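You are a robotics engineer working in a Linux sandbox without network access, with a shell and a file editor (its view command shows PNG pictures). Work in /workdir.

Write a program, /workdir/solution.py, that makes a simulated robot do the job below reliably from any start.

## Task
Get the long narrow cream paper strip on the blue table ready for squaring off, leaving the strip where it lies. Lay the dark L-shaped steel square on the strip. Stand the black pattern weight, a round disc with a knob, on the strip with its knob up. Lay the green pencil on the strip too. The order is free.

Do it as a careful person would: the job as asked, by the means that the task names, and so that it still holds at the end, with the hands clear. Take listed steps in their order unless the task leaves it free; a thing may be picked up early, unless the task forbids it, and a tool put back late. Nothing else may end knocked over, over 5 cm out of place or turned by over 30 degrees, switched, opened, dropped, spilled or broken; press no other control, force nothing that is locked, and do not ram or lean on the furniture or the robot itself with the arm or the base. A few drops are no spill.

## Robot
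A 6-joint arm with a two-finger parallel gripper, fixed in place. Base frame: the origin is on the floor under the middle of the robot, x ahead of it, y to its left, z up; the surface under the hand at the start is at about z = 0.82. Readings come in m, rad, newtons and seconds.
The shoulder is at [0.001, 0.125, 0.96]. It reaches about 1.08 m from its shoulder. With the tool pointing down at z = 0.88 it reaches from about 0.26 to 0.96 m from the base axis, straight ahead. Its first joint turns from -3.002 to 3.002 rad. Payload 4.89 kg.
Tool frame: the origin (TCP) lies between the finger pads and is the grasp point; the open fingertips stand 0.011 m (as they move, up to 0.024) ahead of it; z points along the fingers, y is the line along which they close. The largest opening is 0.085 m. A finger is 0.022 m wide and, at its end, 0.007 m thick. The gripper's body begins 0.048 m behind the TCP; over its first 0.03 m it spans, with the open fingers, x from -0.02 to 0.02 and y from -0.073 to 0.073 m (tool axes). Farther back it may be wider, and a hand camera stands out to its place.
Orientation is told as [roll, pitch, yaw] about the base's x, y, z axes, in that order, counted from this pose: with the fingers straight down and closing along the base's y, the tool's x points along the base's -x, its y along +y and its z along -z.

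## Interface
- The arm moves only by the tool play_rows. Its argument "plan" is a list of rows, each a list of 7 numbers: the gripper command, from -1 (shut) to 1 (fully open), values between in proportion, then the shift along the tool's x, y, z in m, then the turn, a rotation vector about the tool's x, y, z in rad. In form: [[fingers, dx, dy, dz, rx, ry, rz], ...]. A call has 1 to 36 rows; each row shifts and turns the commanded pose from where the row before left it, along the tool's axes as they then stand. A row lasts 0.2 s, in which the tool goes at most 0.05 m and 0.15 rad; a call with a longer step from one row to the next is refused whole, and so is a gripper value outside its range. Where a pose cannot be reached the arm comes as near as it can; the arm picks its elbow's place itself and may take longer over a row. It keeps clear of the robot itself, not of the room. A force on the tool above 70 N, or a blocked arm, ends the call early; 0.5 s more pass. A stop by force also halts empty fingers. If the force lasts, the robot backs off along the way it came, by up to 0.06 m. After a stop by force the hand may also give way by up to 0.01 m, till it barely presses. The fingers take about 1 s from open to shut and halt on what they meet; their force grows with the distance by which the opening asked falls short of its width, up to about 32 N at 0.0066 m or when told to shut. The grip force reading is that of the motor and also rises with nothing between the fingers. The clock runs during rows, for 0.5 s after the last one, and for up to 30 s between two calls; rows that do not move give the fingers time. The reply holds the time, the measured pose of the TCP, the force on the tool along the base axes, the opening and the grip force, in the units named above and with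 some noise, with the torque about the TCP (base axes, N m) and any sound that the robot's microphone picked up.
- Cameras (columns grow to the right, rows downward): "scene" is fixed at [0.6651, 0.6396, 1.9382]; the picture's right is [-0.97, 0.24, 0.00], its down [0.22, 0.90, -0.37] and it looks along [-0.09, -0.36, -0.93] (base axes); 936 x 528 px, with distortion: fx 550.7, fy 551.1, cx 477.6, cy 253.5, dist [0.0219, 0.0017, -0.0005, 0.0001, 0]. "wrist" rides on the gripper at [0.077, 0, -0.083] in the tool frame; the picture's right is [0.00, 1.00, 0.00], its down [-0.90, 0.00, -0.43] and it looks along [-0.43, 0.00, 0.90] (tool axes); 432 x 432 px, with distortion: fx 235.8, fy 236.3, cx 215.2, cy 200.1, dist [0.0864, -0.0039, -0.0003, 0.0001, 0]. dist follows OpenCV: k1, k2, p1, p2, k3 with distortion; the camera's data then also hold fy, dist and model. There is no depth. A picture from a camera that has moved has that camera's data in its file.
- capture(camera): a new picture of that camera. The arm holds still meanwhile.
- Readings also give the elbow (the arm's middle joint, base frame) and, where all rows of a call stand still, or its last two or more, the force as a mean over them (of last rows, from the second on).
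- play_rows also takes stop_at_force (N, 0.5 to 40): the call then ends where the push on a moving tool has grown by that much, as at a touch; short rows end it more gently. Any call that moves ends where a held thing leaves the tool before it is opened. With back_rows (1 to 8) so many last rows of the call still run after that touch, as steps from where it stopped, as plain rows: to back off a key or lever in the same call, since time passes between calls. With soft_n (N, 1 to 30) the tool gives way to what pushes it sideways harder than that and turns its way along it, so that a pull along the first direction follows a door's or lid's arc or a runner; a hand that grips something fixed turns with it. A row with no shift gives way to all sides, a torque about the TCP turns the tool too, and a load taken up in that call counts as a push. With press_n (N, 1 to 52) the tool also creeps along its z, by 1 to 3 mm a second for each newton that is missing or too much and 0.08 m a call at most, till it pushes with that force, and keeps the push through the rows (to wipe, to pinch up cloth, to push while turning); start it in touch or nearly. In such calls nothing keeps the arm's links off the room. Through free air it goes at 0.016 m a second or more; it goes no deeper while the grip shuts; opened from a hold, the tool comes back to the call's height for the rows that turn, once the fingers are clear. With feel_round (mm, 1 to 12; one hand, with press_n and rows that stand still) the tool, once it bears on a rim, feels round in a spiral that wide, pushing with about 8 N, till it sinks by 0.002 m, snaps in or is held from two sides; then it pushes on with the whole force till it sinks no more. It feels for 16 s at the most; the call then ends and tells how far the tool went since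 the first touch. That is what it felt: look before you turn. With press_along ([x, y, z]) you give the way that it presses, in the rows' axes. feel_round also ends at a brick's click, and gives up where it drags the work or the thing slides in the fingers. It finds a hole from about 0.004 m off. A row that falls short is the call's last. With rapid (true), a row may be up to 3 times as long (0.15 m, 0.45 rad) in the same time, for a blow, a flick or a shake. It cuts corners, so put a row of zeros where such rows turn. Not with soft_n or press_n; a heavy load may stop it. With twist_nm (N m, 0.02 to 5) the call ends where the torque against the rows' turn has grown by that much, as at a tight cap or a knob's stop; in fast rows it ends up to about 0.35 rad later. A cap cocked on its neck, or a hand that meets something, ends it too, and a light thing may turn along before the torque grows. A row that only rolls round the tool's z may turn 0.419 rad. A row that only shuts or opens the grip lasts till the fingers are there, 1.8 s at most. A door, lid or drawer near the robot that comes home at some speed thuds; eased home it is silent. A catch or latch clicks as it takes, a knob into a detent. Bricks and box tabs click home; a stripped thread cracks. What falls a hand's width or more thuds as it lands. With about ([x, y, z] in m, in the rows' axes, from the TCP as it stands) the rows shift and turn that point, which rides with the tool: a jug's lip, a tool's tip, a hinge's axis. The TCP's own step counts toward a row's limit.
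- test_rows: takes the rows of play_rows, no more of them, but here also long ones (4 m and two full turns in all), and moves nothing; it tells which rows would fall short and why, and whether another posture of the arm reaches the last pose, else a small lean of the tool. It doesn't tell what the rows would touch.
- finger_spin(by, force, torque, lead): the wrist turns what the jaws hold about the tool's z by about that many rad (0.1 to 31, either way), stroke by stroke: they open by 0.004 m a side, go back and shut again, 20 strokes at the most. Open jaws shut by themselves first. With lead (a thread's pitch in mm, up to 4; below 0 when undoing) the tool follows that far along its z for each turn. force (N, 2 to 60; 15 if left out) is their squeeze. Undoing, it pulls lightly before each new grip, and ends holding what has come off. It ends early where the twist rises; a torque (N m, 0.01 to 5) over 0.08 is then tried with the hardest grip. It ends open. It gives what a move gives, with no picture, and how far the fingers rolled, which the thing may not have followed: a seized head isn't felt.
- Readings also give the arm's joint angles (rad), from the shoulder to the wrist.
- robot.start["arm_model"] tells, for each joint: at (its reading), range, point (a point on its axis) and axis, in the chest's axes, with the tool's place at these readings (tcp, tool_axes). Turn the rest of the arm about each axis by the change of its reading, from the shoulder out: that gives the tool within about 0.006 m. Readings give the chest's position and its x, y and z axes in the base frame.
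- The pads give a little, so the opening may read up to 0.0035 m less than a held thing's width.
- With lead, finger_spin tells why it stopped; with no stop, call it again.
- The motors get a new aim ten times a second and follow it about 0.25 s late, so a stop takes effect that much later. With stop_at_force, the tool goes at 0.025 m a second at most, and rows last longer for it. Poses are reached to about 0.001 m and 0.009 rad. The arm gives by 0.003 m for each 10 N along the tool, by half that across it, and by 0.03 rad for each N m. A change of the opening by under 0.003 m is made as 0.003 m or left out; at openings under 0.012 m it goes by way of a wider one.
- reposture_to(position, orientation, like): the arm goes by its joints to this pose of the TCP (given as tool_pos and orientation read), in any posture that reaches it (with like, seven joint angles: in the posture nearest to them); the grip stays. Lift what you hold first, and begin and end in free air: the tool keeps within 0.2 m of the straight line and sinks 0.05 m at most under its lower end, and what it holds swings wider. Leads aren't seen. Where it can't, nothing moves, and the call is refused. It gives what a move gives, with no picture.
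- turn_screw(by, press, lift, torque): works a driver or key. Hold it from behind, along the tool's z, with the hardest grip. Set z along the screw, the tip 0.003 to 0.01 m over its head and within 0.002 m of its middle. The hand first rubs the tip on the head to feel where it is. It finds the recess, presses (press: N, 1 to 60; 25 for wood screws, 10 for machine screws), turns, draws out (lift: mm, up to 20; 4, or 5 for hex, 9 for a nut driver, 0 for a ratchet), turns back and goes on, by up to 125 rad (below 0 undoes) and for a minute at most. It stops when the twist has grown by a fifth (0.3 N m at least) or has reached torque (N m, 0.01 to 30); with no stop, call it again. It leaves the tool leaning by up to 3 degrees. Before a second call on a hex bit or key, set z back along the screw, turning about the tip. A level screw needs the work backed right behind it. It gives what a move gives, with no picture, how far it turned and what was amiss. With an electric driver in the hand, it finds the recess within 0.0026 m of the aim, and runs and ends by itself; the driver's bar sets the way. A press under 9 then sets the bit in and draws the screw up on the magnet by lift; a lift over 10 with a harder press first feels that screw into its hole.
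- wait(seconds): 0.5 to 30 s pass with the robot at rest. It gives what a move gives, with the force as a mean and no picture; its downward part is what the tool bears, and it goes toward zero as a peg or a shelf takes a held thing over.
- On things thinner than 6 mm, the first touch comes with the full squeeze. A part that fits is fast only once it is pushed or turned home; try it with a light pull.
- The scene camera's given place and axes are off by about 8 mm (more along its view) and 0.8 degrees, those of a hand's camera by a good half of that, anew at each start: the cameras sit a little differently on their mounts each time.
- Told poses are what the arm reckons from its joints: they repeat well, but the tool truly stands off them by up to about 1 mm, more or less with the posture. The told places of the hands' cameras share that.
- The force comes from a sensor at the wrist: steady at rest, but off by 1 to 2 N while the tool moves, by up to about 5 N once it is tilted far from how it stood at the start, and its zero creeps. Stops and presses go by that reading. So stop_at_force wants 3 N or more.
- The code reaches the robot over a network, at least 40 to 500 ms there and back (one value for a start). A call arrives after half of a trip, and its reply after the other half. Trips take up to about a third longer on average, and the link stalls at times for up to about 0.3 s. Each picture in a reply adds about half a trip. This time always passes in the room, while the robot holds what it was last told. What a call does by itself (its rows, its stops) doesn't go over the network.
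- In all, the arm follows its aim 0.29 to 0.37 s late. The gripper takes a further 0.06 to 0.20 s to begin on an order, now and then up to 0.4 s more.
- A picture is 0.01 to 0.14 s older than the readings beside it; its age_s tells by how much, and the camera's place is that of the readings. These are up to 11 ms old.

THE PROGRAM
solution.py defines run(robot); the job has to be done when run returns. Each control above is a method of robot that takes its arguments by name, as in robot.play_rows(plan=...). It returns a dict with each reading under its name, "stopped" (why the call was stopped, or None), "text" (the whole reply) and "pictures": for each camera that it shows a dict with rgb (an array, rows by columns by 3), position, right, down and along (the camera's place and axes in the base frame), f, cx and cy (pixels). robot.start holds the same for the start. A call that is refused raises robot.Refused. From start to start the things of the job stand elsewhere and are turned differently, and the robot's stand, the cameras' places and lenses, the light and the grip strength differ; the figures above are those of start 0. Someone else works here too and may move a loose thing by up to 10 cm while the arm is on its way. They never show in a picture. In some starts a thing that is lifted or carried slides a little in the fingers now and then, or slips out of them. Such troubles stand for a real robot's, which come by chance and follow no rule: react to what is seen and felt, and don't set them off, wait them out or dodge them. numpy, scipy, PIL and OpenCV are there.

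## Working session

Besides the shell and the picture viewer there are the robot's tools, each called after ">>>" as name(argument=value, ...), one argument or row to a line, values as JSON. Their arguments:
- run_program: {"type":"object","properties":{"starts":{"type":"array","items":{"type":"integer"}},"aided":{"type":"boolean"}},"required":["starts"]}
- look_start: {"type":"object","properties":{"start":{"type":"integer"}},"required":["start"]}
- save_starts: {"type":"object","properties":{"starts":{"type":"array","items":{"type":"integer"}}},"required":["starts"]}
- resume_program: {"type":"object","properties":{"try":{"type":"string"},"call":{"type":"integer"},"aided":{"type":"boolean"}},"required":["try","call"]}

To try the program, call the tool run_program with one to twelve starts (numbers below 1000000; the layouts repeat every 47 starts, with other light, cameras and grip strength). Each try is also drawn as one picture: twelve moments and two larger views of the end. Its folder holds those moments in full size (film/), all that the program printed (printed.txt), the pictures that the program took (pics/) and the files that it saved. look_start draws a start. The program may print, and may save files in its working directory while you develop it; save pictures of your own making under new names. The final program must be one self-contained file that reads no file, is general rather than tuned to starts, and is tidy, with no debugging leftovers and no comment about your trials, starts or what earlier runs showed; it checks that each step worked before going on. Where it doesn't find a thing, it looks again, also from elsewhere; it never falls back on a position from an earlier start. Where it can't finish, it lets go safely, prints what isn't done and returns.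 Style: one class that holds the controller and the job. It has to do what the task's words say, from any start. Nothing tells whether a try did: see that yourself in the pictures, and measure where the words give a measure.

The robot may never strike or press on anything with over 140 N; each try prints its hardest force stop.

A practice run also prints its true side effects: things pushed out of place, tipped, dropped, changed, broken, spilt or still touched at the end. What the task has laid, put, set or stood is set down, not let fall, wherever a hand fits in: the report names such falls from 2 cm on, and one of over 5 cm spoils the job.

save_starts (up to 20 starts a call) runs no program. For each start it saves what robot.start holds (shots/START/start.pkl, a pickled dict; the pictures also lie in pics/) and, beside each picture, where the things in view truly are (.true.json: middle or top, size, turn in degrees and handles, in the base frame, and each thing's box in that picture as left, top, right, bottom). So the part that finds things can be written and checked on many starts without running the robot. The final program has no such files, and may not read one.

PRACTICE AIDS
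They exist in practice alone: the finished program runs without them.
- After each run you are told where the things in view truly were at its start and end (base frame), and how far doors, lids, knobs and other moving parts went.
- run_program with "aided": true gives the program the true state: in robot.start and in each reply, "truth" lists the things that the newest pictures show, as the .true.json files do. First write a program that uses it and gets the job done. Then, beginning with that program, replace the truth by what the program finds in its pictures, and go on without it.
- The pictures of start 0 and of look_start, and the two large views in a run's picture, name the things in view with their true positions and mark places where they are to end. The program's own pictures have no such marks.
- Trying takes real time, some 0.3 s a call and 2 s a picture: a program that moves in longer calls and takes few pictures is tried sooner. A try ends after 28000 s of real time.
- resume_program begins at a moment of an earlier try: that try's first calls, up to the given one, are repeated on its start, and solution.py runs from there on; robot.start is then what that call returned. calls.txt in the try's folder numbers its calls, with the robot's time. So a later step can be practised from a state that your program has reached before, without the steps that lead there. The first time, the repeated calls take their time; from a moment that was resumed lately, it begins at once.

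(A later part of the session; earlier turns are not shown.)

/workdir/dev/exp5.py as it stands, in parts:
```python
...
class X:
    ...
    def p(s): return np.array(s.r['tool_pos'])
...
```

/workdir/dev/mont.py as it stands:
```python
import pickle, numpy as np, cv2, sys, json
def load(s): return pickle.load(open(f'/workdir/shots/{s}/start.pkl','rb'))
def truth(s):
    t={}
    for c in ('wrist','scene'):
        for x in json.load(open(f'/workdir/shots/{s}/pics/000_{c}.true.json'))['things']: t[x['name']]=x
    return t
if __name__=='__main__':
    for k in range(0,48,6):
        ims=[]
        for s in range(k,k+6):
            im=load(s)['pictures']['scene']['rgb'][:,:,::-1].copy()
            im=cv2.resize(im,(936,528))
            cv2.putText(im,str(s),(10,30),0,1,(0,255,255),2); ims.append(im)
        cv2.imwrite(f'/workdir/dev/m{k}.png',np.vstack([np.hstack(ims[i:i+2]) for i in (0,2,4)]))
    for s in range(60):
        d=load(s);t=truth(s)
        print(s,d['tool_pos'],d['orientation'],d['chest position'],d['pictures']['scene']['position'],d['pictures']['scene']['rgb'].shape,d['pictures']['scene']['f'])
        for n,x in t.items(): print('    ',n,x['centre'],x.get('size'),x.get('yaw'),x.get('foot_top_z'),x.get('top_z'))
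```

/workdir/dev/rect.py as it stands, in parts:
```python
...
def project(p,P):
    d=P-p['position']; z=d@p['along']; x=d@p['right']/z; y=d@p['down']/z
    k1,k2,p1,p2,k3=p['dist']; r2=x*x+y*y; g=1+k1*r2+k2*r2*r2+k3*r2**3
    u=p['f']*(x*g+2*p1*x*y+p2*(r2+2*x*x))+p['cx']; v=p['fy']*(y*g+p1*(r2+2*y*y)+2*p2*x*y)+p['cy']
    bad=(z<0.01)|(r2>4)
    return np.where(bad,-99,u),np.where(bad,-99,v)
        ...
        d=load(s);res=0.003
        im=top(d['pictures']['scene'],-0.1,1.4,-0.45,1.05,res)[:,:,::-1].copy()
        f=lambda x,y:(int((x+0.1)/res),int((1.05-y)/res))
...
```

>>> run_program(
  starts=[0,47,94,141,4,27],
  aided=true,
)

```text
start 0: the program ran to its end; ended at 146 s after 89 calls; force stops 0; side effects: none; picture: runs/011_start0/film.png
truly, at the start (base frame, m): steel square middle [0.901, -0.117, 0.821], turned -124.0 degrees; long paper strip middle [0.387, 0.436, 0.821], its own corners [[0.013, 0.711, 0.836], [0.691, 0.074, 0.82], [0.766, 0.15, 0.82], [0.109, 0.755, 0.821]], 100% lying open; black pattern weight middle [0.779, 0.398, 0.847], turned -58.0 degrees; green pencil middle [0.426, 0.68, 0.824], turned -15.0 degrees; pattern sheet middle [0.39, 0.34, 0.82], its own corners [[0.212, 0.485, 0.82], [0.406, 0.112, 0.816], [0.561, 0.191, 0.82], [0.381, 0.571, 0.82]], 100% lying open
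truly, at the end (base frame, m): steel square middle [0.912, -0.035, 0.821], turned -124.0 degrees; long paper strip middle [0.387, 0.436, 0.821], its own corners [[0.013, 0.711, 0.836], [0.691, 0.074, 0.82], [0.766, 0.15, 0.82], [0.109, 0.755, 0.821]], 100% lying open; black pattern weight middle [0.779, 0.398, 0.847], turned -58.0 degrees; green pencil middle [0.426, 0.68, 0.824], turned -15.0 degrees; red pattern weight middle [1.167, -0.106, 0.847], turned -45.0 degrees; masking tape middle [1.202, 0.212, 0.832], turned -45.0 degrees; white marking chalk middle [1.288, 0.017, 0.823], turned -20.0 degrees; marker pen middle [1.167, -0.247, 0.829], turned -65.0 degrees; black binder clip arm middle [1.295, 0.16, 0.834], turned to -0.0 degrees (shut 0.0, open 30.0); black binder clip middle [1.298, 0.168, 0.827], turned -25.0 degrees
truly, parts that move: black binder clip arm turns from 0 (shut) to 30 (open) degrees: -0 at the start, -0 to -0 on the way, -0 at the end
8453] o [0.002, -0.299, 0.977] F [-0.6, -0.5, 0.1] T [0.04, -0.07, 0.01] gap 0.0504 0.1 stop None []
move t 113.4 p [0.864, 0.0465, 0.8655] o [0.002, -0.299, 0.977] F [-0.2, -0.9, 0.0] T [0.12, 0.0, 0.04] gap 0.0504 0.1 stop None []
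move t 114.4 p [0.8666, 0.0495, 0.8511] o [-0.003, -0.162, 0.979] F [-0.3, -0.5, -0.3] T [0.09, -0.04, 0.03] gap 0.0504 0.1 stop None []
touch t 116.6 p [0.8673, 0.0493, 0.8421] o [-0.003, -0.162, 0.979] F [-0.3, -0.8, 0.7] T [0.11, -0.03, 0.04] gap 0.0504 0.0 stop stopped in row 8: the force on the tool changed by as much as was asked; the commanded pose now lies on the row's line, as far along as the tool got []
grip t 118.0 p [0.8664, 0.0497, 0.8444] o [0.0, -0.161, 0.979] F [-1.5, 0.1, 5.2] T [0.05, 0.05, -0.03] gap 0.0353 31.9 stop None []
 t 125.9 p [0.8662, 0.0495, 0.8599] o [-0.002, -0.163, 0.979] F [-0.5, -0.9, -2.0] T [0.16, -0.01, 0.02] gap 0.0353 32.1 stop None []
# 8 -0.16 abrupt 0.0353 0.0353  0 [0.835, 0.838]
move t 127.5 p [0.8665, 0.0496, 0.845] o [-0.002, -0.163, 0.979] F [-0.7, 0.2, -1.9] T [0.02, -0.05, 0.02] gap 0.0353 32.3 stop None []
grip t 128.7 p [0.8665, 0.0496, 0.845] o [-0.002, -0.163, 0.979] F [-0.2, -0.1, 0.0] T [0.02, -0.03, 0.03] gap 0.0504 0.1 stop None []
move t 129.6 p [0.8663, 0.0497, 0.8651] o [-0.002, -0.163, 0.979] F [-0.4, 0.0, -0.1] T [0.0, -0.06, 0.0] gap 0.0504 0.0 stop None []
move t 130.5 p [0.8661, 0.0487, 0.8517] o [-0.002, -0.163, 0.979] F [-0.5, -0.4, 0.6] T [0.05, -0.06, 0.04] gap 0.0504 0.1 stop None []
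touch t 132.7 p [0.8667, 0.0487, 0.8425] o [0.0, -0.163, 0.979] F [-0.2, -0.5, 0.3] T [0.03, -0.02, 0.04] gap 0.0504 0.0 stop stopped in row 8: the force on the tool changed by as much as was asked; the commanded pose now lies on the row's line, as far along as the tool got []
grip t 134.3 p [0.8665, 0.0487, 0.8444] o [0.0, -0.163, 0.979] F [0.2, -0.1, 3.1] T [0.07, 0.06, 0.01] gap 0.0353 31.2 stop None []
 t 142.2 p [0.8667, 0.0486, 0.8601] o [0.002, -0.163, 0.979] F [-0.2, -0.4, -2.2] T [0.1, 0.01, 0.02] gap 0.0353 30.6 stop None []
# 9 -0.16 gentle 0.0353 0.0353  0 [0.835, 0.838]
move t 143.8 p [0.8667, 0.0485, 0.8452] o [0.002, -0.163, 0.979] F [-0.1, -0.2, -2.1] T [0.06, 0.04, 0.03] gap 0.0353 30.4 stop None []
grip t 145.2 p [0.8668, 0.0488, 0.8456] o [0.0, -0.153, 0.979] F [-0.1, -0.5, -0.1] T [0.08, -0.02, 0.03] gap 0.0504 0.0 stop None []
move t 146.1 p [0.867, 0.0489, 0.8656] o [-0.002, -0.153, 0.979] F [0.0, -0.6, -0.9] T [0.1, 0.0, 0.02] gap 0.0504 0.0 stop None []

start 47: the program ran to its end; ended at 185 s after 92 calls; force stops 0; side effects: none; picture: runs/011_start47/film.png
truly, at the start (base frame, m): steel square middle [0.901, -0.117, 0.821], turned -124.0 degrees; long paper strip middle [0.387, 0.436, 0.821], its own corners [[0.013, 0.711, 0.836], [0.691, 0.074, 0.82], [0.766, 0.15, 0.82], [0.109, 0.755, 0.821]], 100% lying open; black pattern weight middle [0.779, 0.398, 0.847], turned -58.0 degrees; green pencil middle [0.426, 0.68, 0.824], turned -15.0 degrees; pattern sheet middle [0.39, 0.34, 0.82], its own corners [[0.212, 0.485, 0.82], [0.406, 0.112, 0.816], [0.561, 0.191, 0.82], [0.381, 0.571, 0.82]], 100% lying open
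truly, at the end (base frame, m): steel square middle [0.909, -0.115, 0.821], turned -124.0 degrees; long paper strip middle [0.387, 0.436, 0.821], its own corners [[0.013, 0.711, 0.836], [0.691, 0.074, 0.82], [0.766, 0.15, 0.82], [0.109, 0.755, 0.821]], 100% lying open; black pattern weight middle [0.779, 0.398, 0.847], turned -58.0 degrees; green pencil middle [0.426, 0.68, 0.824], turned -15.0 degrees; red pattern weight middle [1.167, -0.106, 0.847], turned -45.0 degrees; marker pen middle [1.167, -0.247, 0.829], turned -65.0 degrees; masking tape middle [1.202, 0.212, 0.832], turned -45.0 degrees; white marking chalk middle [1.288, 0.017, 0.823], turned -20.0 degrees
.0346, 0.8611] o [0.0, -0.298, 0.977] F [-0.4, -0.3, 0.2] T [0.02, -0.03, 0.01] gap 0.0499 0.0 stop None []
move t 149.5 p [0.8582, -0.0344, 0.8652] o [0.0, -0.298, 0.977] F [-0.3, 0.0, -0.4] T [0.0, -0.04, 0.0] gap 0.0499 0.0 stop None []
move t 150.8 p [0.8633, -0.032, 0.8514] o [-0.002, -0.162, 0.977] F [-0.3, -0.1, 0.0] T [0.01, -0.03, 0.0] gap 0.0499 0.0 stop None []
touch t 153.2 p [0.8637, -0.0324, 0.8426] o [-0.002, -0.162, 0.977] F [0.4, -0.2, 1.1] T [0.04, 0.04, 0.02] gap 0.0499 0.7 stop stopped in row 8: the force on the tool changed by as much as was asked; the commanded pose now lies on the row's line, as far along as the tool got []
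grip t 154.6 p [0.8635, -0.0323, 0.8446] o [0.0, -0.162, 0.976] F [0.5, 0.0, 3.7] T [0.07, 0.11, -0.02] gap 0.0353 27.0 stop None []
 t 162.7 p [0.8632, -0.0315, 0.8605] o [0.002, -0.162, 0.976] F [0.0, 0.1, -2.1] T [0.04, 0.04, 0.01] gap 0.0353 26.6 stop None []
# 8 -0.16 abrupt 0.0353 0.0353  0 [0.835, 0.838]
move t 164.6 p [0.8635, -0.0314, 0.8448] o [0.0, -0.164, 0.976] F [-0.2, -0.1, -1.8] T [0.05, 0.01, 0.01] gap 0.0353 26.8 stop None []
grip t 166.3 p [0.8634, -0.0314, 0.8449] o [0.002, -0.164, 0.976] F [0.0, 0.0, 0.1] T [-0.01, 0.01, 0.01] gap 0.0505 0.0 stop None []
move t 167.3 p [0.8629, -0.0315, 0.8652] o [0.002, -0.164, 0.976] F [0.2, -0.3, 0.0] T [0.04, 0.04, 0.01] gap 0.0505 0.0 stop None []
move t 168.7 p [0.8638, -0.0304, 0.8512] o [-0.004, -0.154, 0.977] F [0.2, 0.2, 0.2] T [-0.03, 0.03, 0.01] gap 0.0505 0.1 stop None []
touch t 171.0 p [0.8646, -0.0313, 0.8422] o [0.0, -0.155, 0.977] F [0.1, -0.2, 1.0] T [0.05, 0.03, 0.01] gap 0.0505 0.5 stop stopped in row 8: the force on the tool changed by as much as was asked; the commanded pose now lies on the row's line, as far along as the tool got []
grip t 172.4 p [0.8642, -0.0314, 0.8445] o [-0.002, -0.154, 0.977] F [0.9, -1.3, 4.1] T [0.04, 0.07, 0.0] gap 0.0353 26.8 stop None []
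 t 180.5 p [0.8642, -0.031, 0.8604] o [0.002, -0.155, 0.976] F [0.1, 0.3, -1.9] T [0.01, 0.07, 0.01] gap 0.0353 26.6 stop None []
# 9 -0.16 gentle 0.0353 0.0353  0 [0.835, 0.838]
move t 182.4 p [0.8641, -0.0309, 0.8454] o [0.002, -0.155, 0.976] F [0.0, 0.2, -1.1] T [0.0, 0.06, 0.01] gap 0.0353 26.5 stop None []
grip t 184.1 p [0.8641, -0.0309, 0.8455] o [0.002, -0.155, 0.976] F [0.0, 0.1, 1.0] T [-0.02, 0.03, 0.02] gap 0.0505 0.0 stop None []
move t 185.1 p [0.8636, -0.0313, 0.8651] o [-0.002, -0.155, 0.977] F [0.0, -0.2, 0.1] T [0.02, 0.01, 0.01] gap 0.0505 0.1 stop None []

start 94: the program ran to its end; ended at 180 s after 93 calls; force stops 0; side effects: none; picture: runs/011_start94/film.png
truly, at the start (base frame, m): steel square middle [0.901, -0.117, 0.821], turned -124.0 degrees; long paper strip middle [0.387, 0.436, 0.821], its own corners [[0.013, 0.711, 0.836], [0.691, 0.074, 0.82], [0.766, 0.15, 0.82], [0.109, 0.755, 0.821]], 100% lying open; black pattern weight middle [0.779, 0.398, 0.847], turned -58.0 degrees; green pencil middle [0.426, 0.68, 0.824], turned -15.0 degrees; pattern sheet middle [0.39, 0.34, 0.82], its own corners [[0.212, 0.485, 0.82], [0.406, 0.112, 0.816], [0.561, 0.191, 0.82], [0.381, 0.571, 0.82]], 100% lying open
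truly, at the end (base frame, m): steel square middle [0.904, -0.115, 0.821], turned -124.0 degrees; long paper strip middle [0.387, 0.436, 0.821], its own corners [[0.013, 0.711, 0.836], [0.691, 0.074, 0.82], [0.766, 0.15, 0.82], [0.109, 0.755, 0.821]], 100% lying open; black pattern weight middle [0.779, 0.398, 0.847], turned -58.0 degrees; green pencil middle [0.426, 0.68, 0.824], turned -15.0 degrees; red pattern weight middle [1.167, -0.106, 0.847], turned -45.0 degrees; marker pen middle [1.167, -0.247, 0.829], turned -65.0 degrees; masking tape middle [1.202, 0.212, 0.832], turned -45.0 degrees; white marking chalk middle [1.288, 0.017, 0.823], turned -20.0 degrees
8464] o [0.002, -0.297, 0.981] F [0.3, 0.3, -0.6] T [-0.03, 0.04, 0.03] gap 0.0505 0.0 stop None []
move t 146.0 p [0.8556, -0.033, 0.8653] o [0.002, -0.297, 0.981] F [0.4, 0.5, -1.2] T [-0.03, 0.06, -0.02] gap 0.0505 0.1 stop None []
move t 147.1 p [0.8572, -0.0314, 0.8514] o [-0.005, -0.164, 0.981] F [0.2, 0.2, -0.3] T [-0.04, 0.0, 0.02] gap 0.0505 0.0 stop None []
touch t 149.2 p [0.8578, -0.0316, 0.8428] o [-0.005, -0.164, 0.981] F [-0.1, 0.4, 0.4] T [-0.04, 0.05, 0.01] gap 0.0505 0.1 stop stopped in row 8: the force on the tool changed by as much as was asked; the commanded pose now lies on the row's line, as far along as the tool got []
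grip t 150.7 p [0.8573, -0.0316, 0.8448] o [-0.003, -0.164, 0.981] F [-0.8, 0.4, 3.7] T [-0.02, 0.08, -0.01] gap 0.0351 38.8 stop None []
 t 158.7 p [0.8572, -0.0314, 0.8606] o [-0.003, -0.164, 0.981] F [0.3, 0.2, -2.3] T [0.02, 0.11, -0.01] gap 0.0351 39.1 stop None []
# 8 -0.16 abrupt 0.0351 0.0351  0 [0.836, 0.838]
move t 160.4 p [0.8574, -0.0312, 0.8458] o [-0.003, -0.164, 0.981] F [0.1, 0.0, -2.3] T [0.03, 0.07, 0.01] gap 0.0351 38.7 stop None []
grip t 161.9 p [0.8574, -0.0312, 0.8458] o [-0.003, -0.164, 0.981] F [0.4, -0.1, -0.4] T [0.01, 0.07, 0.03] gap 0.05 0.0 stop None []
move t 162.9 p [0.857, -0.0311, 0.8651] o [-0.003, -0.164, 0.981] F [0.2, 0.3, -0.9] T [-0.01, 0.03, 0.0] gap 0.05 0.0 stop None []
move t 164.0 p [0.8592, -0.0302, 0.8511] o [0.001, -0.157, 0.972] F [0.4, 0.4, -0.5] T [-0.06, 0.07, 0.03] gap 0.05 0.0 stop None []
touch t 166.2 p [0.8589, -0.0302, 0.8429] o [0.0, -0.157, 0.972] F [0.3, -0.1, 0.3] T [-0.01, 0.02, 0.02] gap 0.0505 0.1 stop stopped in row 8: the force on the tool changed by as much as was asked; the commanded pose now lies on the row's line, as far along as the tool got []
grip t 167.7 p [0.8589, -0.0308, 0.8447] o [0.0, -0.157, 0.972] F [-0.4, 0.4, 3.5] T [-0.11, -0.08, -0.01] gap 0.0351 38.8 stop None []
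 t 175.7 p [0.8589, -0.03, 0.8606] o [0.001, -0.157, 0.972] F [0.4, 0.3, -2.6] T [0.01, 0.11, 0.02] gap 0.0351 38.2 stop None []
# 9 -0.16 gentle 0.0351 0.0351  0 [0.835, 0.838]
move t 177.5 p [0.8595, -0.0304, 0.8463] o [0.001, -0.157, 0.972] F [0.4, 0.3, -2.1] T [0.0, 0.1, 0.02] gap 0.0351 39.1 stop None []
grip t 179.0 p [0.8594, -0.0303, 0.8464] o [0.001, -0.157, 0.972] F [0.5, 0.3, -0.4] T [-0.03, 0.06, 0.01] gap 0.0505 0.0 stop None []
move t 180.0 p [0.8593, -0.0305, 0.8649] o [0.001, -0.157, 0.972] F [0.4, 0.3, -0.9] T [-0.02, 0.05, 0.0] gap 0.0505 0.0 stop None []

start 141: the program ran to its end; ended at 175 s after 89 calls; force stops 0; side effects: none; picture: runs/011_start141/film.png
truly, at the start (base frame, m): steel square middle [0.901, -0.117, 0.821], turned -124.0 degrees; long paper strip middle [0.387, 0.436, 0.821], its own corners [[0.013, 0.711, 0.836], [0.691, 0.074, 0.82], [0.766, 0.15, 0.82], [0.109, 0.755, 0.821]], 100% lying open; black pattern weight middle [0.779, 0.398, 0.847], turned -58.0 degrees; green pencil middle [0.426, 0.68, 0.824], turned -15.0 degrees; pattern sheet middle [0.39, 0.34, 0.82], its own corners [[0.212, 0.485, 0.82], [0.406, 0.112, 0.816], [0.561, 0.191, 0.82], [0.381, 0.571, 0.82]], 100% lying open
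truly, at the end (base frame, m): steel square middle [0.965, -0.084, 0.821], turned -124.0 degrees; long paper strip middle [0.387, 0.436, 0.821], its own corners [[0.013, 0.711, 0.836], [0.691, 0.074, 0.82], [0.766, 0.15, 0.82], [0.109, 0.755, 0.821]], 100% lying open; black pattern weight middle [0.779, 0.398, 0.847], turned -58.0 degrees; green pencil middle [0.426, 0.68, 0.824], turned -15.0 degrees; red pattern weight middle [1.167, -0.106, 0.847], turned -45.0 degrees; marker pen middle [1.167, -0.247, 0.829], turned -65.0 degrees; masking tape middle [1.202, 0.212, 0.832], turned -45.0 degrees; white marking chalk middle [1.288, 0.017, 0.823], turned -20.0 degrees; black binder clip arm middle [1.295, 0.16, 0.834], turned to -0.0 degrees (shut 0.0, open 30.0); black binder clip middle [1.298, 0.168, 0.827], turned -25.0 degrees
truly, parts that move: black binder clip arm turns from 0 (shut) to 30 (open) degrees: -0 at the start, -0 to -0 on the way, -0 at the end
.0041, 0.8619] o [-0.004, -0.302, 0.979] F [1.6, 0.0, -0.6] T [0.02, 0.19, 0.03] gap 0.0499 0.0 stop None []
move t 136.9 p [0.9068, 0.0043, 0.8651] o [-0.004, -0.302, 0.979] F [1.7, 0.6, -0.3] T [-0.08, 0.22, 0.01] gap 0.0499 0.0 stop None []
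move t 138.7 p [0.9194, -0.0019, 0.8519] o [0.0, -0.157, 0.993] F [0.8, 0.4, 0.0] T [-0.06, 0.11, 0.0] gap 0.0499 0.1 stop None []
touch t 141.1 p [0.9201, -0.0018, 0.8425] o [0.0, -0.157, 0.993] F [1.0, 0.8, 0.9] T [-0.11, 0.07, 0.02] gap 0.0499 0.6 stop stopped in row 8: the force on the tool changed by as much as was asked; the commanded pose now lies on the row's line, as far along as the tool got []
grip t 142.9 p [0.9201, -0.0019, 0.8448] o [0.0, -0.159, 0.993] F [0.4, 0.4, 4.6] T [-0.05, 0.08, 0.01] gap 0.0353 42.5 stop None []
 t 151.0 p [0.9193, -0.0015, 0.8604] o [0.0, -0.161, 0.993] F [0.5, 0.5, -1.6] T [-0.05, 0.11, 0.0] gap 0.0353 43.1 stop None []
# 8 -0.16 abrupt 0.0353 0.0353  0 [0.835, 0.838]
move t 153.1 p [0.9195, -0.0015, 0.8456] o [-0.001, -0.161, 0.993] F [0.7, 0.5, -2.0] T [-0.05, 0.15, 0.01] gap 0.0353 43.0 stop None []
grip t 154.8 p [0.9195, -0.0016, 0.8456] o [-0.001, -0.161, 0.993] F [0.5, 0.6, 0.1] T [-0.08, 0.07, 0.0] gap 0.0505 0.0 stop None []
move t 156.0 p [0.9196, -0.0017, 0.8642] o [-0.001, -0.161, 0.993] F [1.1, 0.3, -0.7] T [-0.03, 0.14, 0.0] gap 0.0505 0.1 stop None []
move t 157.5 p [0.9197, -0.0006, 0.8521] o [-0.001, -0.161, 0.993] F [0.8, 0.4, -0.1] T [-0.04, 0.11, 0.0] gap 0.0505 0.1 stop None []
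touch t 159.9 p [0.9187, -0.0005, 0.8426] o [0.0, -0.161, 0.993] F [1.2, 0.5, 1.0] T [-0.05, 0.14, 0.01] gap 0.0505 0.1 stop stopped in row 8: the force on the tool changed by as much as was asked; the commanded pose now lies on the row's line, as far along as the tool got []
grip t 161.6 p [0.919, -0.0005, 0.8447] o [0.0, -0.162, 0.993] F [1.4, 0.2, 3.7] T [0.04, 0.28, -0.03] gap 0.0353 43.3 stop None []
 t 169.8 p [0.9195, -0.0008, 0.8606] o [0.002, -0.162, 0.993] F [0.5, 0.8, -2.8] T [-0.07, 0.11, -0.02] gap 0.0353 43.3 stop None []
# 9 -0.16 gentle 0.0353 0.0353  0 [0.836, 0.838]
move t 171.9 p [0.9195, -0.0006, 0.8458] o [0.002, -0.162, 0.993] F [0.7, 0.6, -1.5] T [-0.06, 0.14, 0.0] gap 0.0353 42.9 stop None []
grip t 173.7 p [0.9195, -0.0006, 0.8457] o [0.002, -0.162, 0.993] F [1.0, 0.5, 0.4] T [-0.08, 0.15, 0.01] gap 0.0505 0.1 stop None []
move t 174.8 p [0.9194, -0.0005, 0.8647] o [0.002, -0.162, 0.993] F [1.0, 0.5, -0.7] T [-0.05, 0.13, -0.01] gap 0.0505 0.1 stop None []

start 4: the program ran to its end; ended at 148 s after 88 calls; force stops 0; side effects: none; picture: runs/011_start4/film.png
truly, at the start (base frame, m): steel square middle [0.889, -0.11, 0.821], turned -142.0 degrees; long paper strip middle [0.422, 0.4, 0.821], its own corners [[0.048, 0.675, 0.836], [0.726, 0.039, 0.82], [0.802, 0.114, 0.82], [0.144, 0.72, 0.821]], 100% lying open; black pattern weight middle [0.794, 0.499, 0.847], turned 36.0 degrees; green pencil middle [0.434, 0.649, 0.824], turned -147.0 degrees; pattern sheet middle [0.425, 0.304, 0.82], its own corners [[0.248, 0.449, 0.82], [0.441, 0.077, 0.816], [0.596, 0.155, 0.82], [0.417, 0.535, 0.82]], 100% lying open
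truly, at the end (base frame, m): steel square middle [0.886, -0.071, 0.821], turned -142.0 degrees; long paper strip middle [0.422, 0.4, 0.821], its own corners [[0.048, 0.675, 0.836], [0.726, 0.039, 0.82], [0.802, 0.114, 0.82], [0.144, 0.72, 0.821]], 100% lying open; black pattern weight middle [0.794, 0.499, 0.847], turned 36.0 degrees; green pencil middle [0.434, 0.649, 0.824], turned -147.0 degrees; red pattern weight middle [1.202, -0.141, 0.847], turned -45.0 degrees
2] gap 0.0352 27.3 stop None []
grip t 119.6 p [0.8662, 0.0204, 0.8459] o [0.002, -0.302, 0.662] F [-0.3, 0.0, 0.3] T [-0.01, -0.03, -0.01] gap 0.0504 0.1 stop None []
move t 120.5 p [0.8661, 0.0203, 0.8655] o [0.002, -0.302, 0.662] F [-0.2, -0.5, -0.9] T [0.1, -0.06, 0.0] gap 0.0504 0.0 stop None []
move t 121.8 p [0.8684, 0.0211, 0.851] o [-0.003, -0.159, 0.663] F [-0.3, -0.1, -0.3] T [0.02, -0.05, 0.01] gap 0.0504 0.1 stop None []
touch t 124.1 p [0.8687, 0.0211, 0.842] o [-0.001, -0.159, 0.663] F [0.1, -0.4, 0.5] T [0.05, 0.02, 0.03] gap 0.0504 0.0 stop stopped in row 8: the force on the tool changed by as much as was asked; the commanded pose now lies on the row's line, as far along as the tool got []
grip t 126.0 p [0.8685, 0.0215, 0.844] o [0.0, -0.159, 0.663] F [-0.3, -0.7, 2.8] T [0.13, 0.04, 0.01] gap 0.0352 27.8 stop None []
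 t 128.0 p [0.8631, 0.049, 0.8597] o [0.0, -0.16, 0.663] F [0.5, 0.1, -0.6] T [0.0, 0.07, 0.0] gap 0.0012 1.2 stop stopped in row 7: the held thing left the tool; the commanded pose is now the measured one []
# 8 -0.16 abrupt 0.0352 0.0012 stopped in row 7: th 0 [0.82, 0.822]
grip t 129.9 p [0.863, 0.049, 0.8598] o [-0.002, -0.16, 0.663] F [-0.1, 0.1, -0.1] T [-0.01, -0.01, -0.01] gap 0.05 0.0 stop None []
move t 130.8 p [0.8628, 0.049, 0.8649] o [-0.002, -0.16, 0.663] F [-0.1, 0.3, -0.5] T [-0.03, -0.02, -0.01] gap 0.05 0.0 stop None []
move t 131.9 p [0.8689, 0.0215, 0.8513] o [0.0, -0.16, 0.663] F [0.1, -0.2, -0.6] T [0.03, 0.01, 0.0] gap 0.05 0.0 stop None []
touch t 133.9 p [0.869, 0.0215, 0.8421] o [-0.002, -0.16, 0.663] F [0.3, -0.2, -0.1] T [0.05, 0.05, 0.01] gap 0.05 0.1 stop stopped in row 7: the force on the tool changed by as much as was asked; the commanded pose now lies on the row's line, as far along as the tool got []
grip t 135.6 p [0.869, 0.0215, 0.8442] o [-0.002, -0.16, 0.663] F [-0.2, 0.4, 4.3] T [0.06, 0.14, 0.02] gap 0.0352 27.5 stop None []
 t 143.6 p [0.8689, 0.0217, 0.8602] o [0.0, -0.16, 0.663] F [0.0, -0.1, -2.1] T [0.07, 0.04, 0.01] gap 0.0352 26.6 stop None []
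# 9 -0.16 gentle 0.0352 0.0352  0 [0.835, 0.839]
move t 145.2 p [0.8693, 0.022, 0.8457] o [0.0, -0.16, 0.663] F [0.2, -0.1, -2.3] T [0.08, 0.06, 0.02] gap 0.0352 26.7 stop None []
grip t 146.7 p [0.8693, 0.022, 0.8456] o [0.0, -0.16, 0.663] F [-0.2, 0.1, 0.1] T [0.0, -0.01, 0.01] gap 0.0504 0.2 stop None []
move t 147.7 p [0.8684, 0.0219, 0.8647] o [0.0, -0.16, 0.663] F [-0.5, -0.3, -1.0] T [0.07, -0.07, -0.01] gap 0.0504 0.0 stop None []

start 27: the program ran to its end; ended at 177 s after 91 calls; force stops 0; side effects: none; picture: runs/011_start27/film.png
truly, at the start (base frame, m): steel square middle [0.846, -0.079, 0.821], turned -135.0 degrees; long paper strip middle [0.422, 0.4, 0.821], its own corners [[0.048, 0.675, 0.836], [0.726, 0.039, 0.82], [0.802, 0.114, 0.82], [0.144, 0.72, 0.821]], 100% lying open; black pattern weight middle [0.733, 0.581, 0.847], turned -136.0 degrees; green pencil middle [0.568, 0.66, 0.824], turned 156.0 degrees; pattern sheet middle [0.425, 0.304, 0.82], its own corners [[0.248, 0.449, 0.82], [0.441, 0.077, 0.816], [0.596, 0.155, 0.82], [0.417, 0.535, 0.82]], 100% lying open
truly, at the end (base frame, m): steel square middle [0.883, -0.063, 0.821], turned -135.0 degrees; long paper strip middle [0.422, 0.4, 0.821], its own corners [[0.048, 0.675, 0.836], [0.726, 0.039, 0.82], [0.802, 0.114, 0.82], [0.144, 0.72, 0.821]], 100% lying open; black pattern weight middle [0.733, 0.581, 0.847], turned -136.0 degrees; green pencil middle [0.568, 0.66, 0.824], turned 156.0 degrees; masking tape middle [1.237, 0.177, 0.832], turned -45.0 degrees
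, 0.0254, 0.8466] o [-0.002, -0.299, 0.785] F [-0.6, -0.5, 0.3] T [0.04, -0.06, 0.01] gap 0.0504 0.0 stop None []
move t 141.2 p [0.8514, 0.0254, 0.8647] o [-0.002, -0.299, 0.785] F [-0.2, -0.3, 0.2] T [0.02, -0.02, 0.0] gap 0.0504 0.0 stop None []
move t 142.5 p [0.8542, 0.0276, 0.852] o [0.002, -0.167, 0.783] F [-0.2, -0.3, -0.1] T [0.03, -0.05, 0.01] gap 0.0504 0.0 stop None []
touch t 144.8 p [0.8542, 0.0274, 0.8425] o [0.0, -0.167, 0.783] F [-0.6, -0.6, 0.7] T [0.06, -0.06, 0.01] gap 0.0504 0.1 stop stopped in row 7: the force on the tool changed by as much as was asked; the commanded pose now lies on the row's line, as far along as the tool got []
grip t 146.4 p [0.854, 0.0276, 0.8444] o [0.002, -0.167, 0.783] F [-0.4, 0.0, 4.0] T [0.15, 0.04, -0.1] gap 0.0351 32.6 stop None []
 t 154.5 p [0.8534, 0.0282, 0.8602] o [-0.002, -0.164, 0.785] F [-0.4, -0.1, -2.1] T [0.06, -0.01, 0.0] gap 0.0351 31.4 stop None []
# 8 -0.16 abrupt 0.0351 0.0351  0 [0.835, 0.839]
move t 156.5 p [0.8539, 0.0281, 0.8453] o [-0.002, -0.164, 0.785] F [-0.2, -0.1, -1.7] T [0.06, 0.02, 0.01] gap 0.0351 31.4 stop None []
grip t 157.9 p [0.8539, 0.0281, 0.8454] o [-0.002, -0.164, 0.785] F [-0.6, -0.5, 0.2] T [0.06, -0.07, 0.0] gap 0.0504 0.0 stop None []
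move t 158.9 p [0.8538, 0.0282, 0.8646] o [-0.002, -0.164, 0.785] F [0.3, -0.3, -0.9] T [0.04, 0.01, 0.0] gap 0.0504 0.1 stop None []
move t 160.3 p [0.854, 0.0282, 0.8523] o [0.0, -0.164, 0.785] F [0.0, 0.0, 0.5] T [-0.03, 0.02, 0.02] gap 0.0504 0.1 stop None []
touch t 162.5 p [0.8547, 0.0279, 0.8424] o [0.0, -0.164, 0.785] F [0.3, 0.2, 1.0] T [-0.05, 0.05, 0.02] gap 0.0504 0.1 stop stopped in row 7: the force on the tool changed by as much as was asked; the commanded pose now lies on the row's line, as far along as the tool got []
grip t 164.2 p [0.8542, 0.028, 0.8443] o [0.002, -0.164, 0.783] F [-0.7, 0.5, 4.5] T [0.09, 0.11, 0.0] gap 0.0351 32.0 stop None []
 t 172.3 p [0.8545, 0.0281, 0.8606] o [0.002, -0.164, 0.783] F [0.1, -0.3, -2.1] T [0.08, 0.05, 0.01] gap 0.0351 32.5 stop None []
# 9 -0.16 gentle 0.0351 0.0351  0 [0.836, 0.838]
move t 174.4 p [0.8549, 0.0281, 0.8455] o [0.004, -0.164, 0.783] F [-0.2, -0.1, -1.4] T [0.05, 0.02, 0.03] gap 0.0351 31.9 stop None []
grip t 176.0 p [0.855, 0.0281, 0.8456] o [0.001, -0.164, 0.785] F [0.2, -0.2, 0.3] T [0.0, 0.03, 0.02] gap 0.0504 0.0 stop None []
move t 177.2 p [0.8546, 0.0282, 0.8646] o [0.004, -0.164, 0.784] F [0.0, 0.2, -0.4] T [-0.03, 0.0, 0.0] gap 0.0504 0.0 stop None []
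```

```bash
cd /workdir; for d in $(ls -d runs/* | tail -6); do echo $d; grep '^#' $d/printed.txt; done
```

```text
runs/011_start0
# 0 -0.16 abrupt 0.0353 0.0 stopped in row 8: th 0 [0.82, 0.822]
# 1 -0.16 gentle 0.0353 0.0353  0 [0.836, 0.838]
# 2 -0.3 abrupt 0.0353 0.0 stopped in row 8: th 0 [0.82, 0.822]
# 3 -0.3 gentle 0.0353 0.0007 stopped in row 9: th 0 [0.82, 0.822]
# 4 -0.16 abrupt 0.0353 0.0353  0 [0.835, 0.838]
# 5 -0.16 gentle 0.0353 0.0199 stopped in row 22: t 0 [0.82, 0.822]
# 6 -0.3 abrupt 0.0353 0.0353  0 [0.835, 0.838]
# 7 -0.3 gentle 0.0353 0.0353  0 [0.836, 0.838]
# 8 -0.16 abrupt 0.0353 0.0353  0 [0.835, 0.838]
# 9 -0.16 gentle 0.0353 0.0353  0 [0.835, 0.838]
runs/011_start141
# 0 -0.16 abrupt 0.0353 0.0 stopped in row 10: t 0 [0.82, 0.822]
# 1 -0.16 gentle 0.0353 0.0353  0 [0.836, 0.838]
# 2 -0.3 abrupt 0.0353 0.0 stopped in row 11: t 0 [0.82, 0.822]
# 3 -0.3 gentle 0.0353 0.0353  0 [0.836, 0.838]
# 4 -0.16 abrupt 0.0353 0.0353  0 [0.835, 0.837]
# 5 -0.16 gentle 0.0353 0.0 stopped in row 36: t 0 [0.82, 0.822]
# 6 -0.3 abrupt 0.0353 0.0353  0 [0.835, 0.837]
# 7 -0.3 gentle 0.0353 0.0 stopped in row 14: t 0 [0.82, 0.822]
# 8 -0.16 abrupt 0.0353 0.0353  0 [0.835, 0.838]
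# 9 -0.16 gentle 0.0353 0.0353  0 [0.836, 0.838]
runs/011_start27
# 0 -0.16 abrupt 0.0351 0.0351  0 [0.835, 0.838]
# 1 -0.16 gentle 0.0351 0.0 stopped in row 18: t 0 [0.82, 0.822]
# 2 -0.3 abrupt 0.0351 0.0351  0 [0.835, 0.838]
# 3 -0.3 gentle 0.0351 0.0351  0 [0.836, 0.838]
# 4 -0.16 abrupt 0.0351 0.0351  0 [0.835, 0.838]
# 5 -0.16 gentle 0.0351 0.0 stopped in row 16: t 0 [0.82, 0.822]
# 6 -0.3 abrupt 0.0351 0.0351  0 [0.835, 0.838]
# 7 -0.3 gentle 0.0351 0.0351  0 [0.836, 0.839]
# 8 -0.16 abrupt 0.0351 0.0351  0 [0.835, 0.839]
# 9 -0.16 gentle 0.0351 0.0351  0 [0.836, 0.838]
runs/011_start4
# 0 -0.16 abrupt 0.0352 0.0352  0 [0.835, 0.838]
# 1 -0.16 gentle 0.0352 0.0352  0 [0.836, 0.838]
# 2 -0.3 abrupt 0.0352 0.0352  0 [0.835, 0.838]
# 3 -0.3 gentle 0.0352 0.0 stopped in row 18: t 0 [0.82, 0.822]
# 4 -0.16 abrupt 0.0352 0.0032 stopped in row 6: th 0 [0.82, 0.822]
# 5 -0.16 gentle 0.0352 0.0 stopped in row 23: t 0 [0.82, 0.822]
# 6 -0.3 abrupt 0.0352 0.0 stopped in row 10: t 0 [0.82, 0.822]
# 7 -0.3 gentle 0.0352 0.0352  0 [0.836, 0.838]
# 8 -0.16 abrupt 0.0352 0.0012 stopped in row 7: th 0 [0.82, 0.822]
# 9 -0.16 gentle 0.0352 0.0352  0 [0.835, 0.839]
runs/011_start47
# 0 -0.16 abrupt 0.0353 0.0353  0 [0.835, 0.837]
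# 1 -0.16 gentle 0.0353 0.0353  0 [0.835, 0.838]
# 2 -0.3 abrupt 0.0353 0.0353  0 [0.835, 0.838]
# 3 -0.3 gentle 0.0353 0.0353  0 [0.835, 0.839]
# 4 -0.16 abrupt 0.0353 0.0353  0 [0.836, 0.838]
# 5 -0.16 gentle 0.0353 0.0353  0 [0.836, 0.838]
# 6 -0.3 abrupt 0.0353 0.0353  0 [0.835, 0.838]
# 7 -0.3 gentle 0.0353 0.0 stopped in row 35: t 0 [0.82, 0.822]
# 8 -0.16 abrupt 0.0353 0.0353  0 [0.835, 0.838]
# 9 -0.16 gentle 0.0353 0.0353  0 [0.835, 0.838]
runs/011_start94
# 0 -0.16 abrupt 0.0351 0.0351  0 [0.836, 0.838]
# 1 -0.16 gentle 0.0351 0.0351  0 [0.835, 0.838]
# 2 -0.3 abrupt 0.0351 0.0351  0 [0.835, 0.838]
# 3 -0.3 gentle 0.0351 0.0351  0 [0.835, 0.838]
# 4 -0.16 abrupt 0.0351 0.0351  0 [0.835, 0.838]
# 5 -0.16 gentle 0.0351 0.0351  0 [0.835, 0.838]
# 6 -0.3 abrupt 0.0351 0.0351  0 [0.835, 0.839]
# 7 -0.3 gentle 0.0351 0.0351  0 [0.836, 0.838]
# 8 -0.16 abrupt 0.0351 0.0351  0 [0.836, 0.838]
# 9 -0.16 gentle 0.0351 0.0351  0 [0.835, 0.838]
```

```bash
cd /workdir/dev; python3 - <<'E'
from rect import *
np.set_printoptions(precision=2,suppress=True,linewidth=200)
def samp(p,P):
    u,v=project(p,P); ok=(u>0)&(v>0)&(u<p['rgb'].shape[1]-1)&(v<p['rgb'].shape[0]-1)
    return p['rgb'][v[ok].round().astype(int),u[ok].round().astype(int)].astype(float)
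rows=[]
for s in range(60):
    d=load(s);t=truth(s);p=d['pictures']['scene']
    L=np.log(cv2.GaussianBlur(p['rgb'],(0,0),0.7).astype(float)+8).reshape(-1,3)
    b=L[:,2]-L[:,0]; sel=(b>0.35)&(L[:,2]>L[:,1]); tab=np.median(L[sel],0)
    g=np.stack(np.meshgrid(np.linspace(-1,1,15),np.linspace(-1,1,15),[0]),-1).reshape(-1,3)
    w=np.log(samp(p,np.array(t['black pattern weight']['centre'])+g*0.02)+8)-tab
    pa=np.log(samp(p,np.array(t['long paper strip']['centre'])+[0.25,-0.24,0]+g*0.02)+8)-tab
    pe=np.log(samp(p,np.array(t['green pencil']['centre'])+np.repeat(g,1,0)*0.04)+8)-tab
    k=np.argsort(pe[:,1]-pe[:,2]/2-pe[:,0]/2)[-6:]
    rows.append(np.r_[np.exp(tab)-8,tab[2]-tab[0],tab[1]-tab[0],np.median(w,0),np.median(pa,0),np.median(pe[k],0),sel.mean()])
rows=np.array(rows)
print('table rgb, b-r, g-r | weight | paper | pencil | frac')
for f in (np.min,np.median,np.max): print(f(rows,0))
import glob
for f in sorted(glob.glob('../runs/010_start0/pics/*wrist.png'))[::3]+['../runs/004_start0/pics/055_wrist.png']:
    im=cv2.imread(f)[:,:,::-1]; L=np.log(im.astype(float)+8).reshape(-1,3); b=L[:,2]-L[:,0]; sel=(b>0.35)&(L[:,2]>L[:,1]); tab=np.median(L[sel],0); print(f[-14:],np.exp(tab)-8,tab[2]-tab[0],sel.mean())
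ims=[load(s)['pictures']['wrist']['rgb'][:,:,::-1] for s in range(0,60,2)]
cv2.imwrite('z.png',np.vstack([np.hstack([cv2.resize(i,(216,216),interpolation=cv2.INTER_AREA) for i in ims[k:k+6]]) for k in range(0,30,6)]))
E
```

```text
table rgb, b-r, g-r | weight | paper | pencil | frac
[43.   58.   76.    0.42  0.2  -0.28 -0.49 -0.69  1.06  0.81  0.51 -0.97 -0.17 -0.76  0.22]
[ 63.    84.5  112.     0.53   0.27  -0.03  -0.25  -0.44   1.14   0.88   0.59  -0.6    0.16  -0.49   0.4 ]
[ 77.   103.   135.     0.59   0.32   0.18  -0.08  -0.23   1.22   0.94   0.65  -0.13   0.48  -0.25   0.64]
/000_wrist.png [55. 72. 91.] 0.4519851237430572 0.24785129458161864
/008_wrist.png [55. 72. 92.] 0.46203545959655923 0.3752464849108368
/015_wrist.png [56. 71. 92.] 0.4462871026284203 0.3524894975994513
/024_wrist.png [ 62.  80. 103.] 0.46103495926297455 0.7035697445130316
/037_wrist.png [50. 65. 85.] 0.4721564826068372 0.35972865226337447
/050_wrist.png [ 62.  82. 103.] 0.46103495926297455 0.6958483367626886
/068_wrist.png [52. 69. 86.] 0.4489502200479034 0.4942022462277092
/055_wrist.png [ 71.  92. 119.] 0.4747392339915697 0.6855870627572016
```

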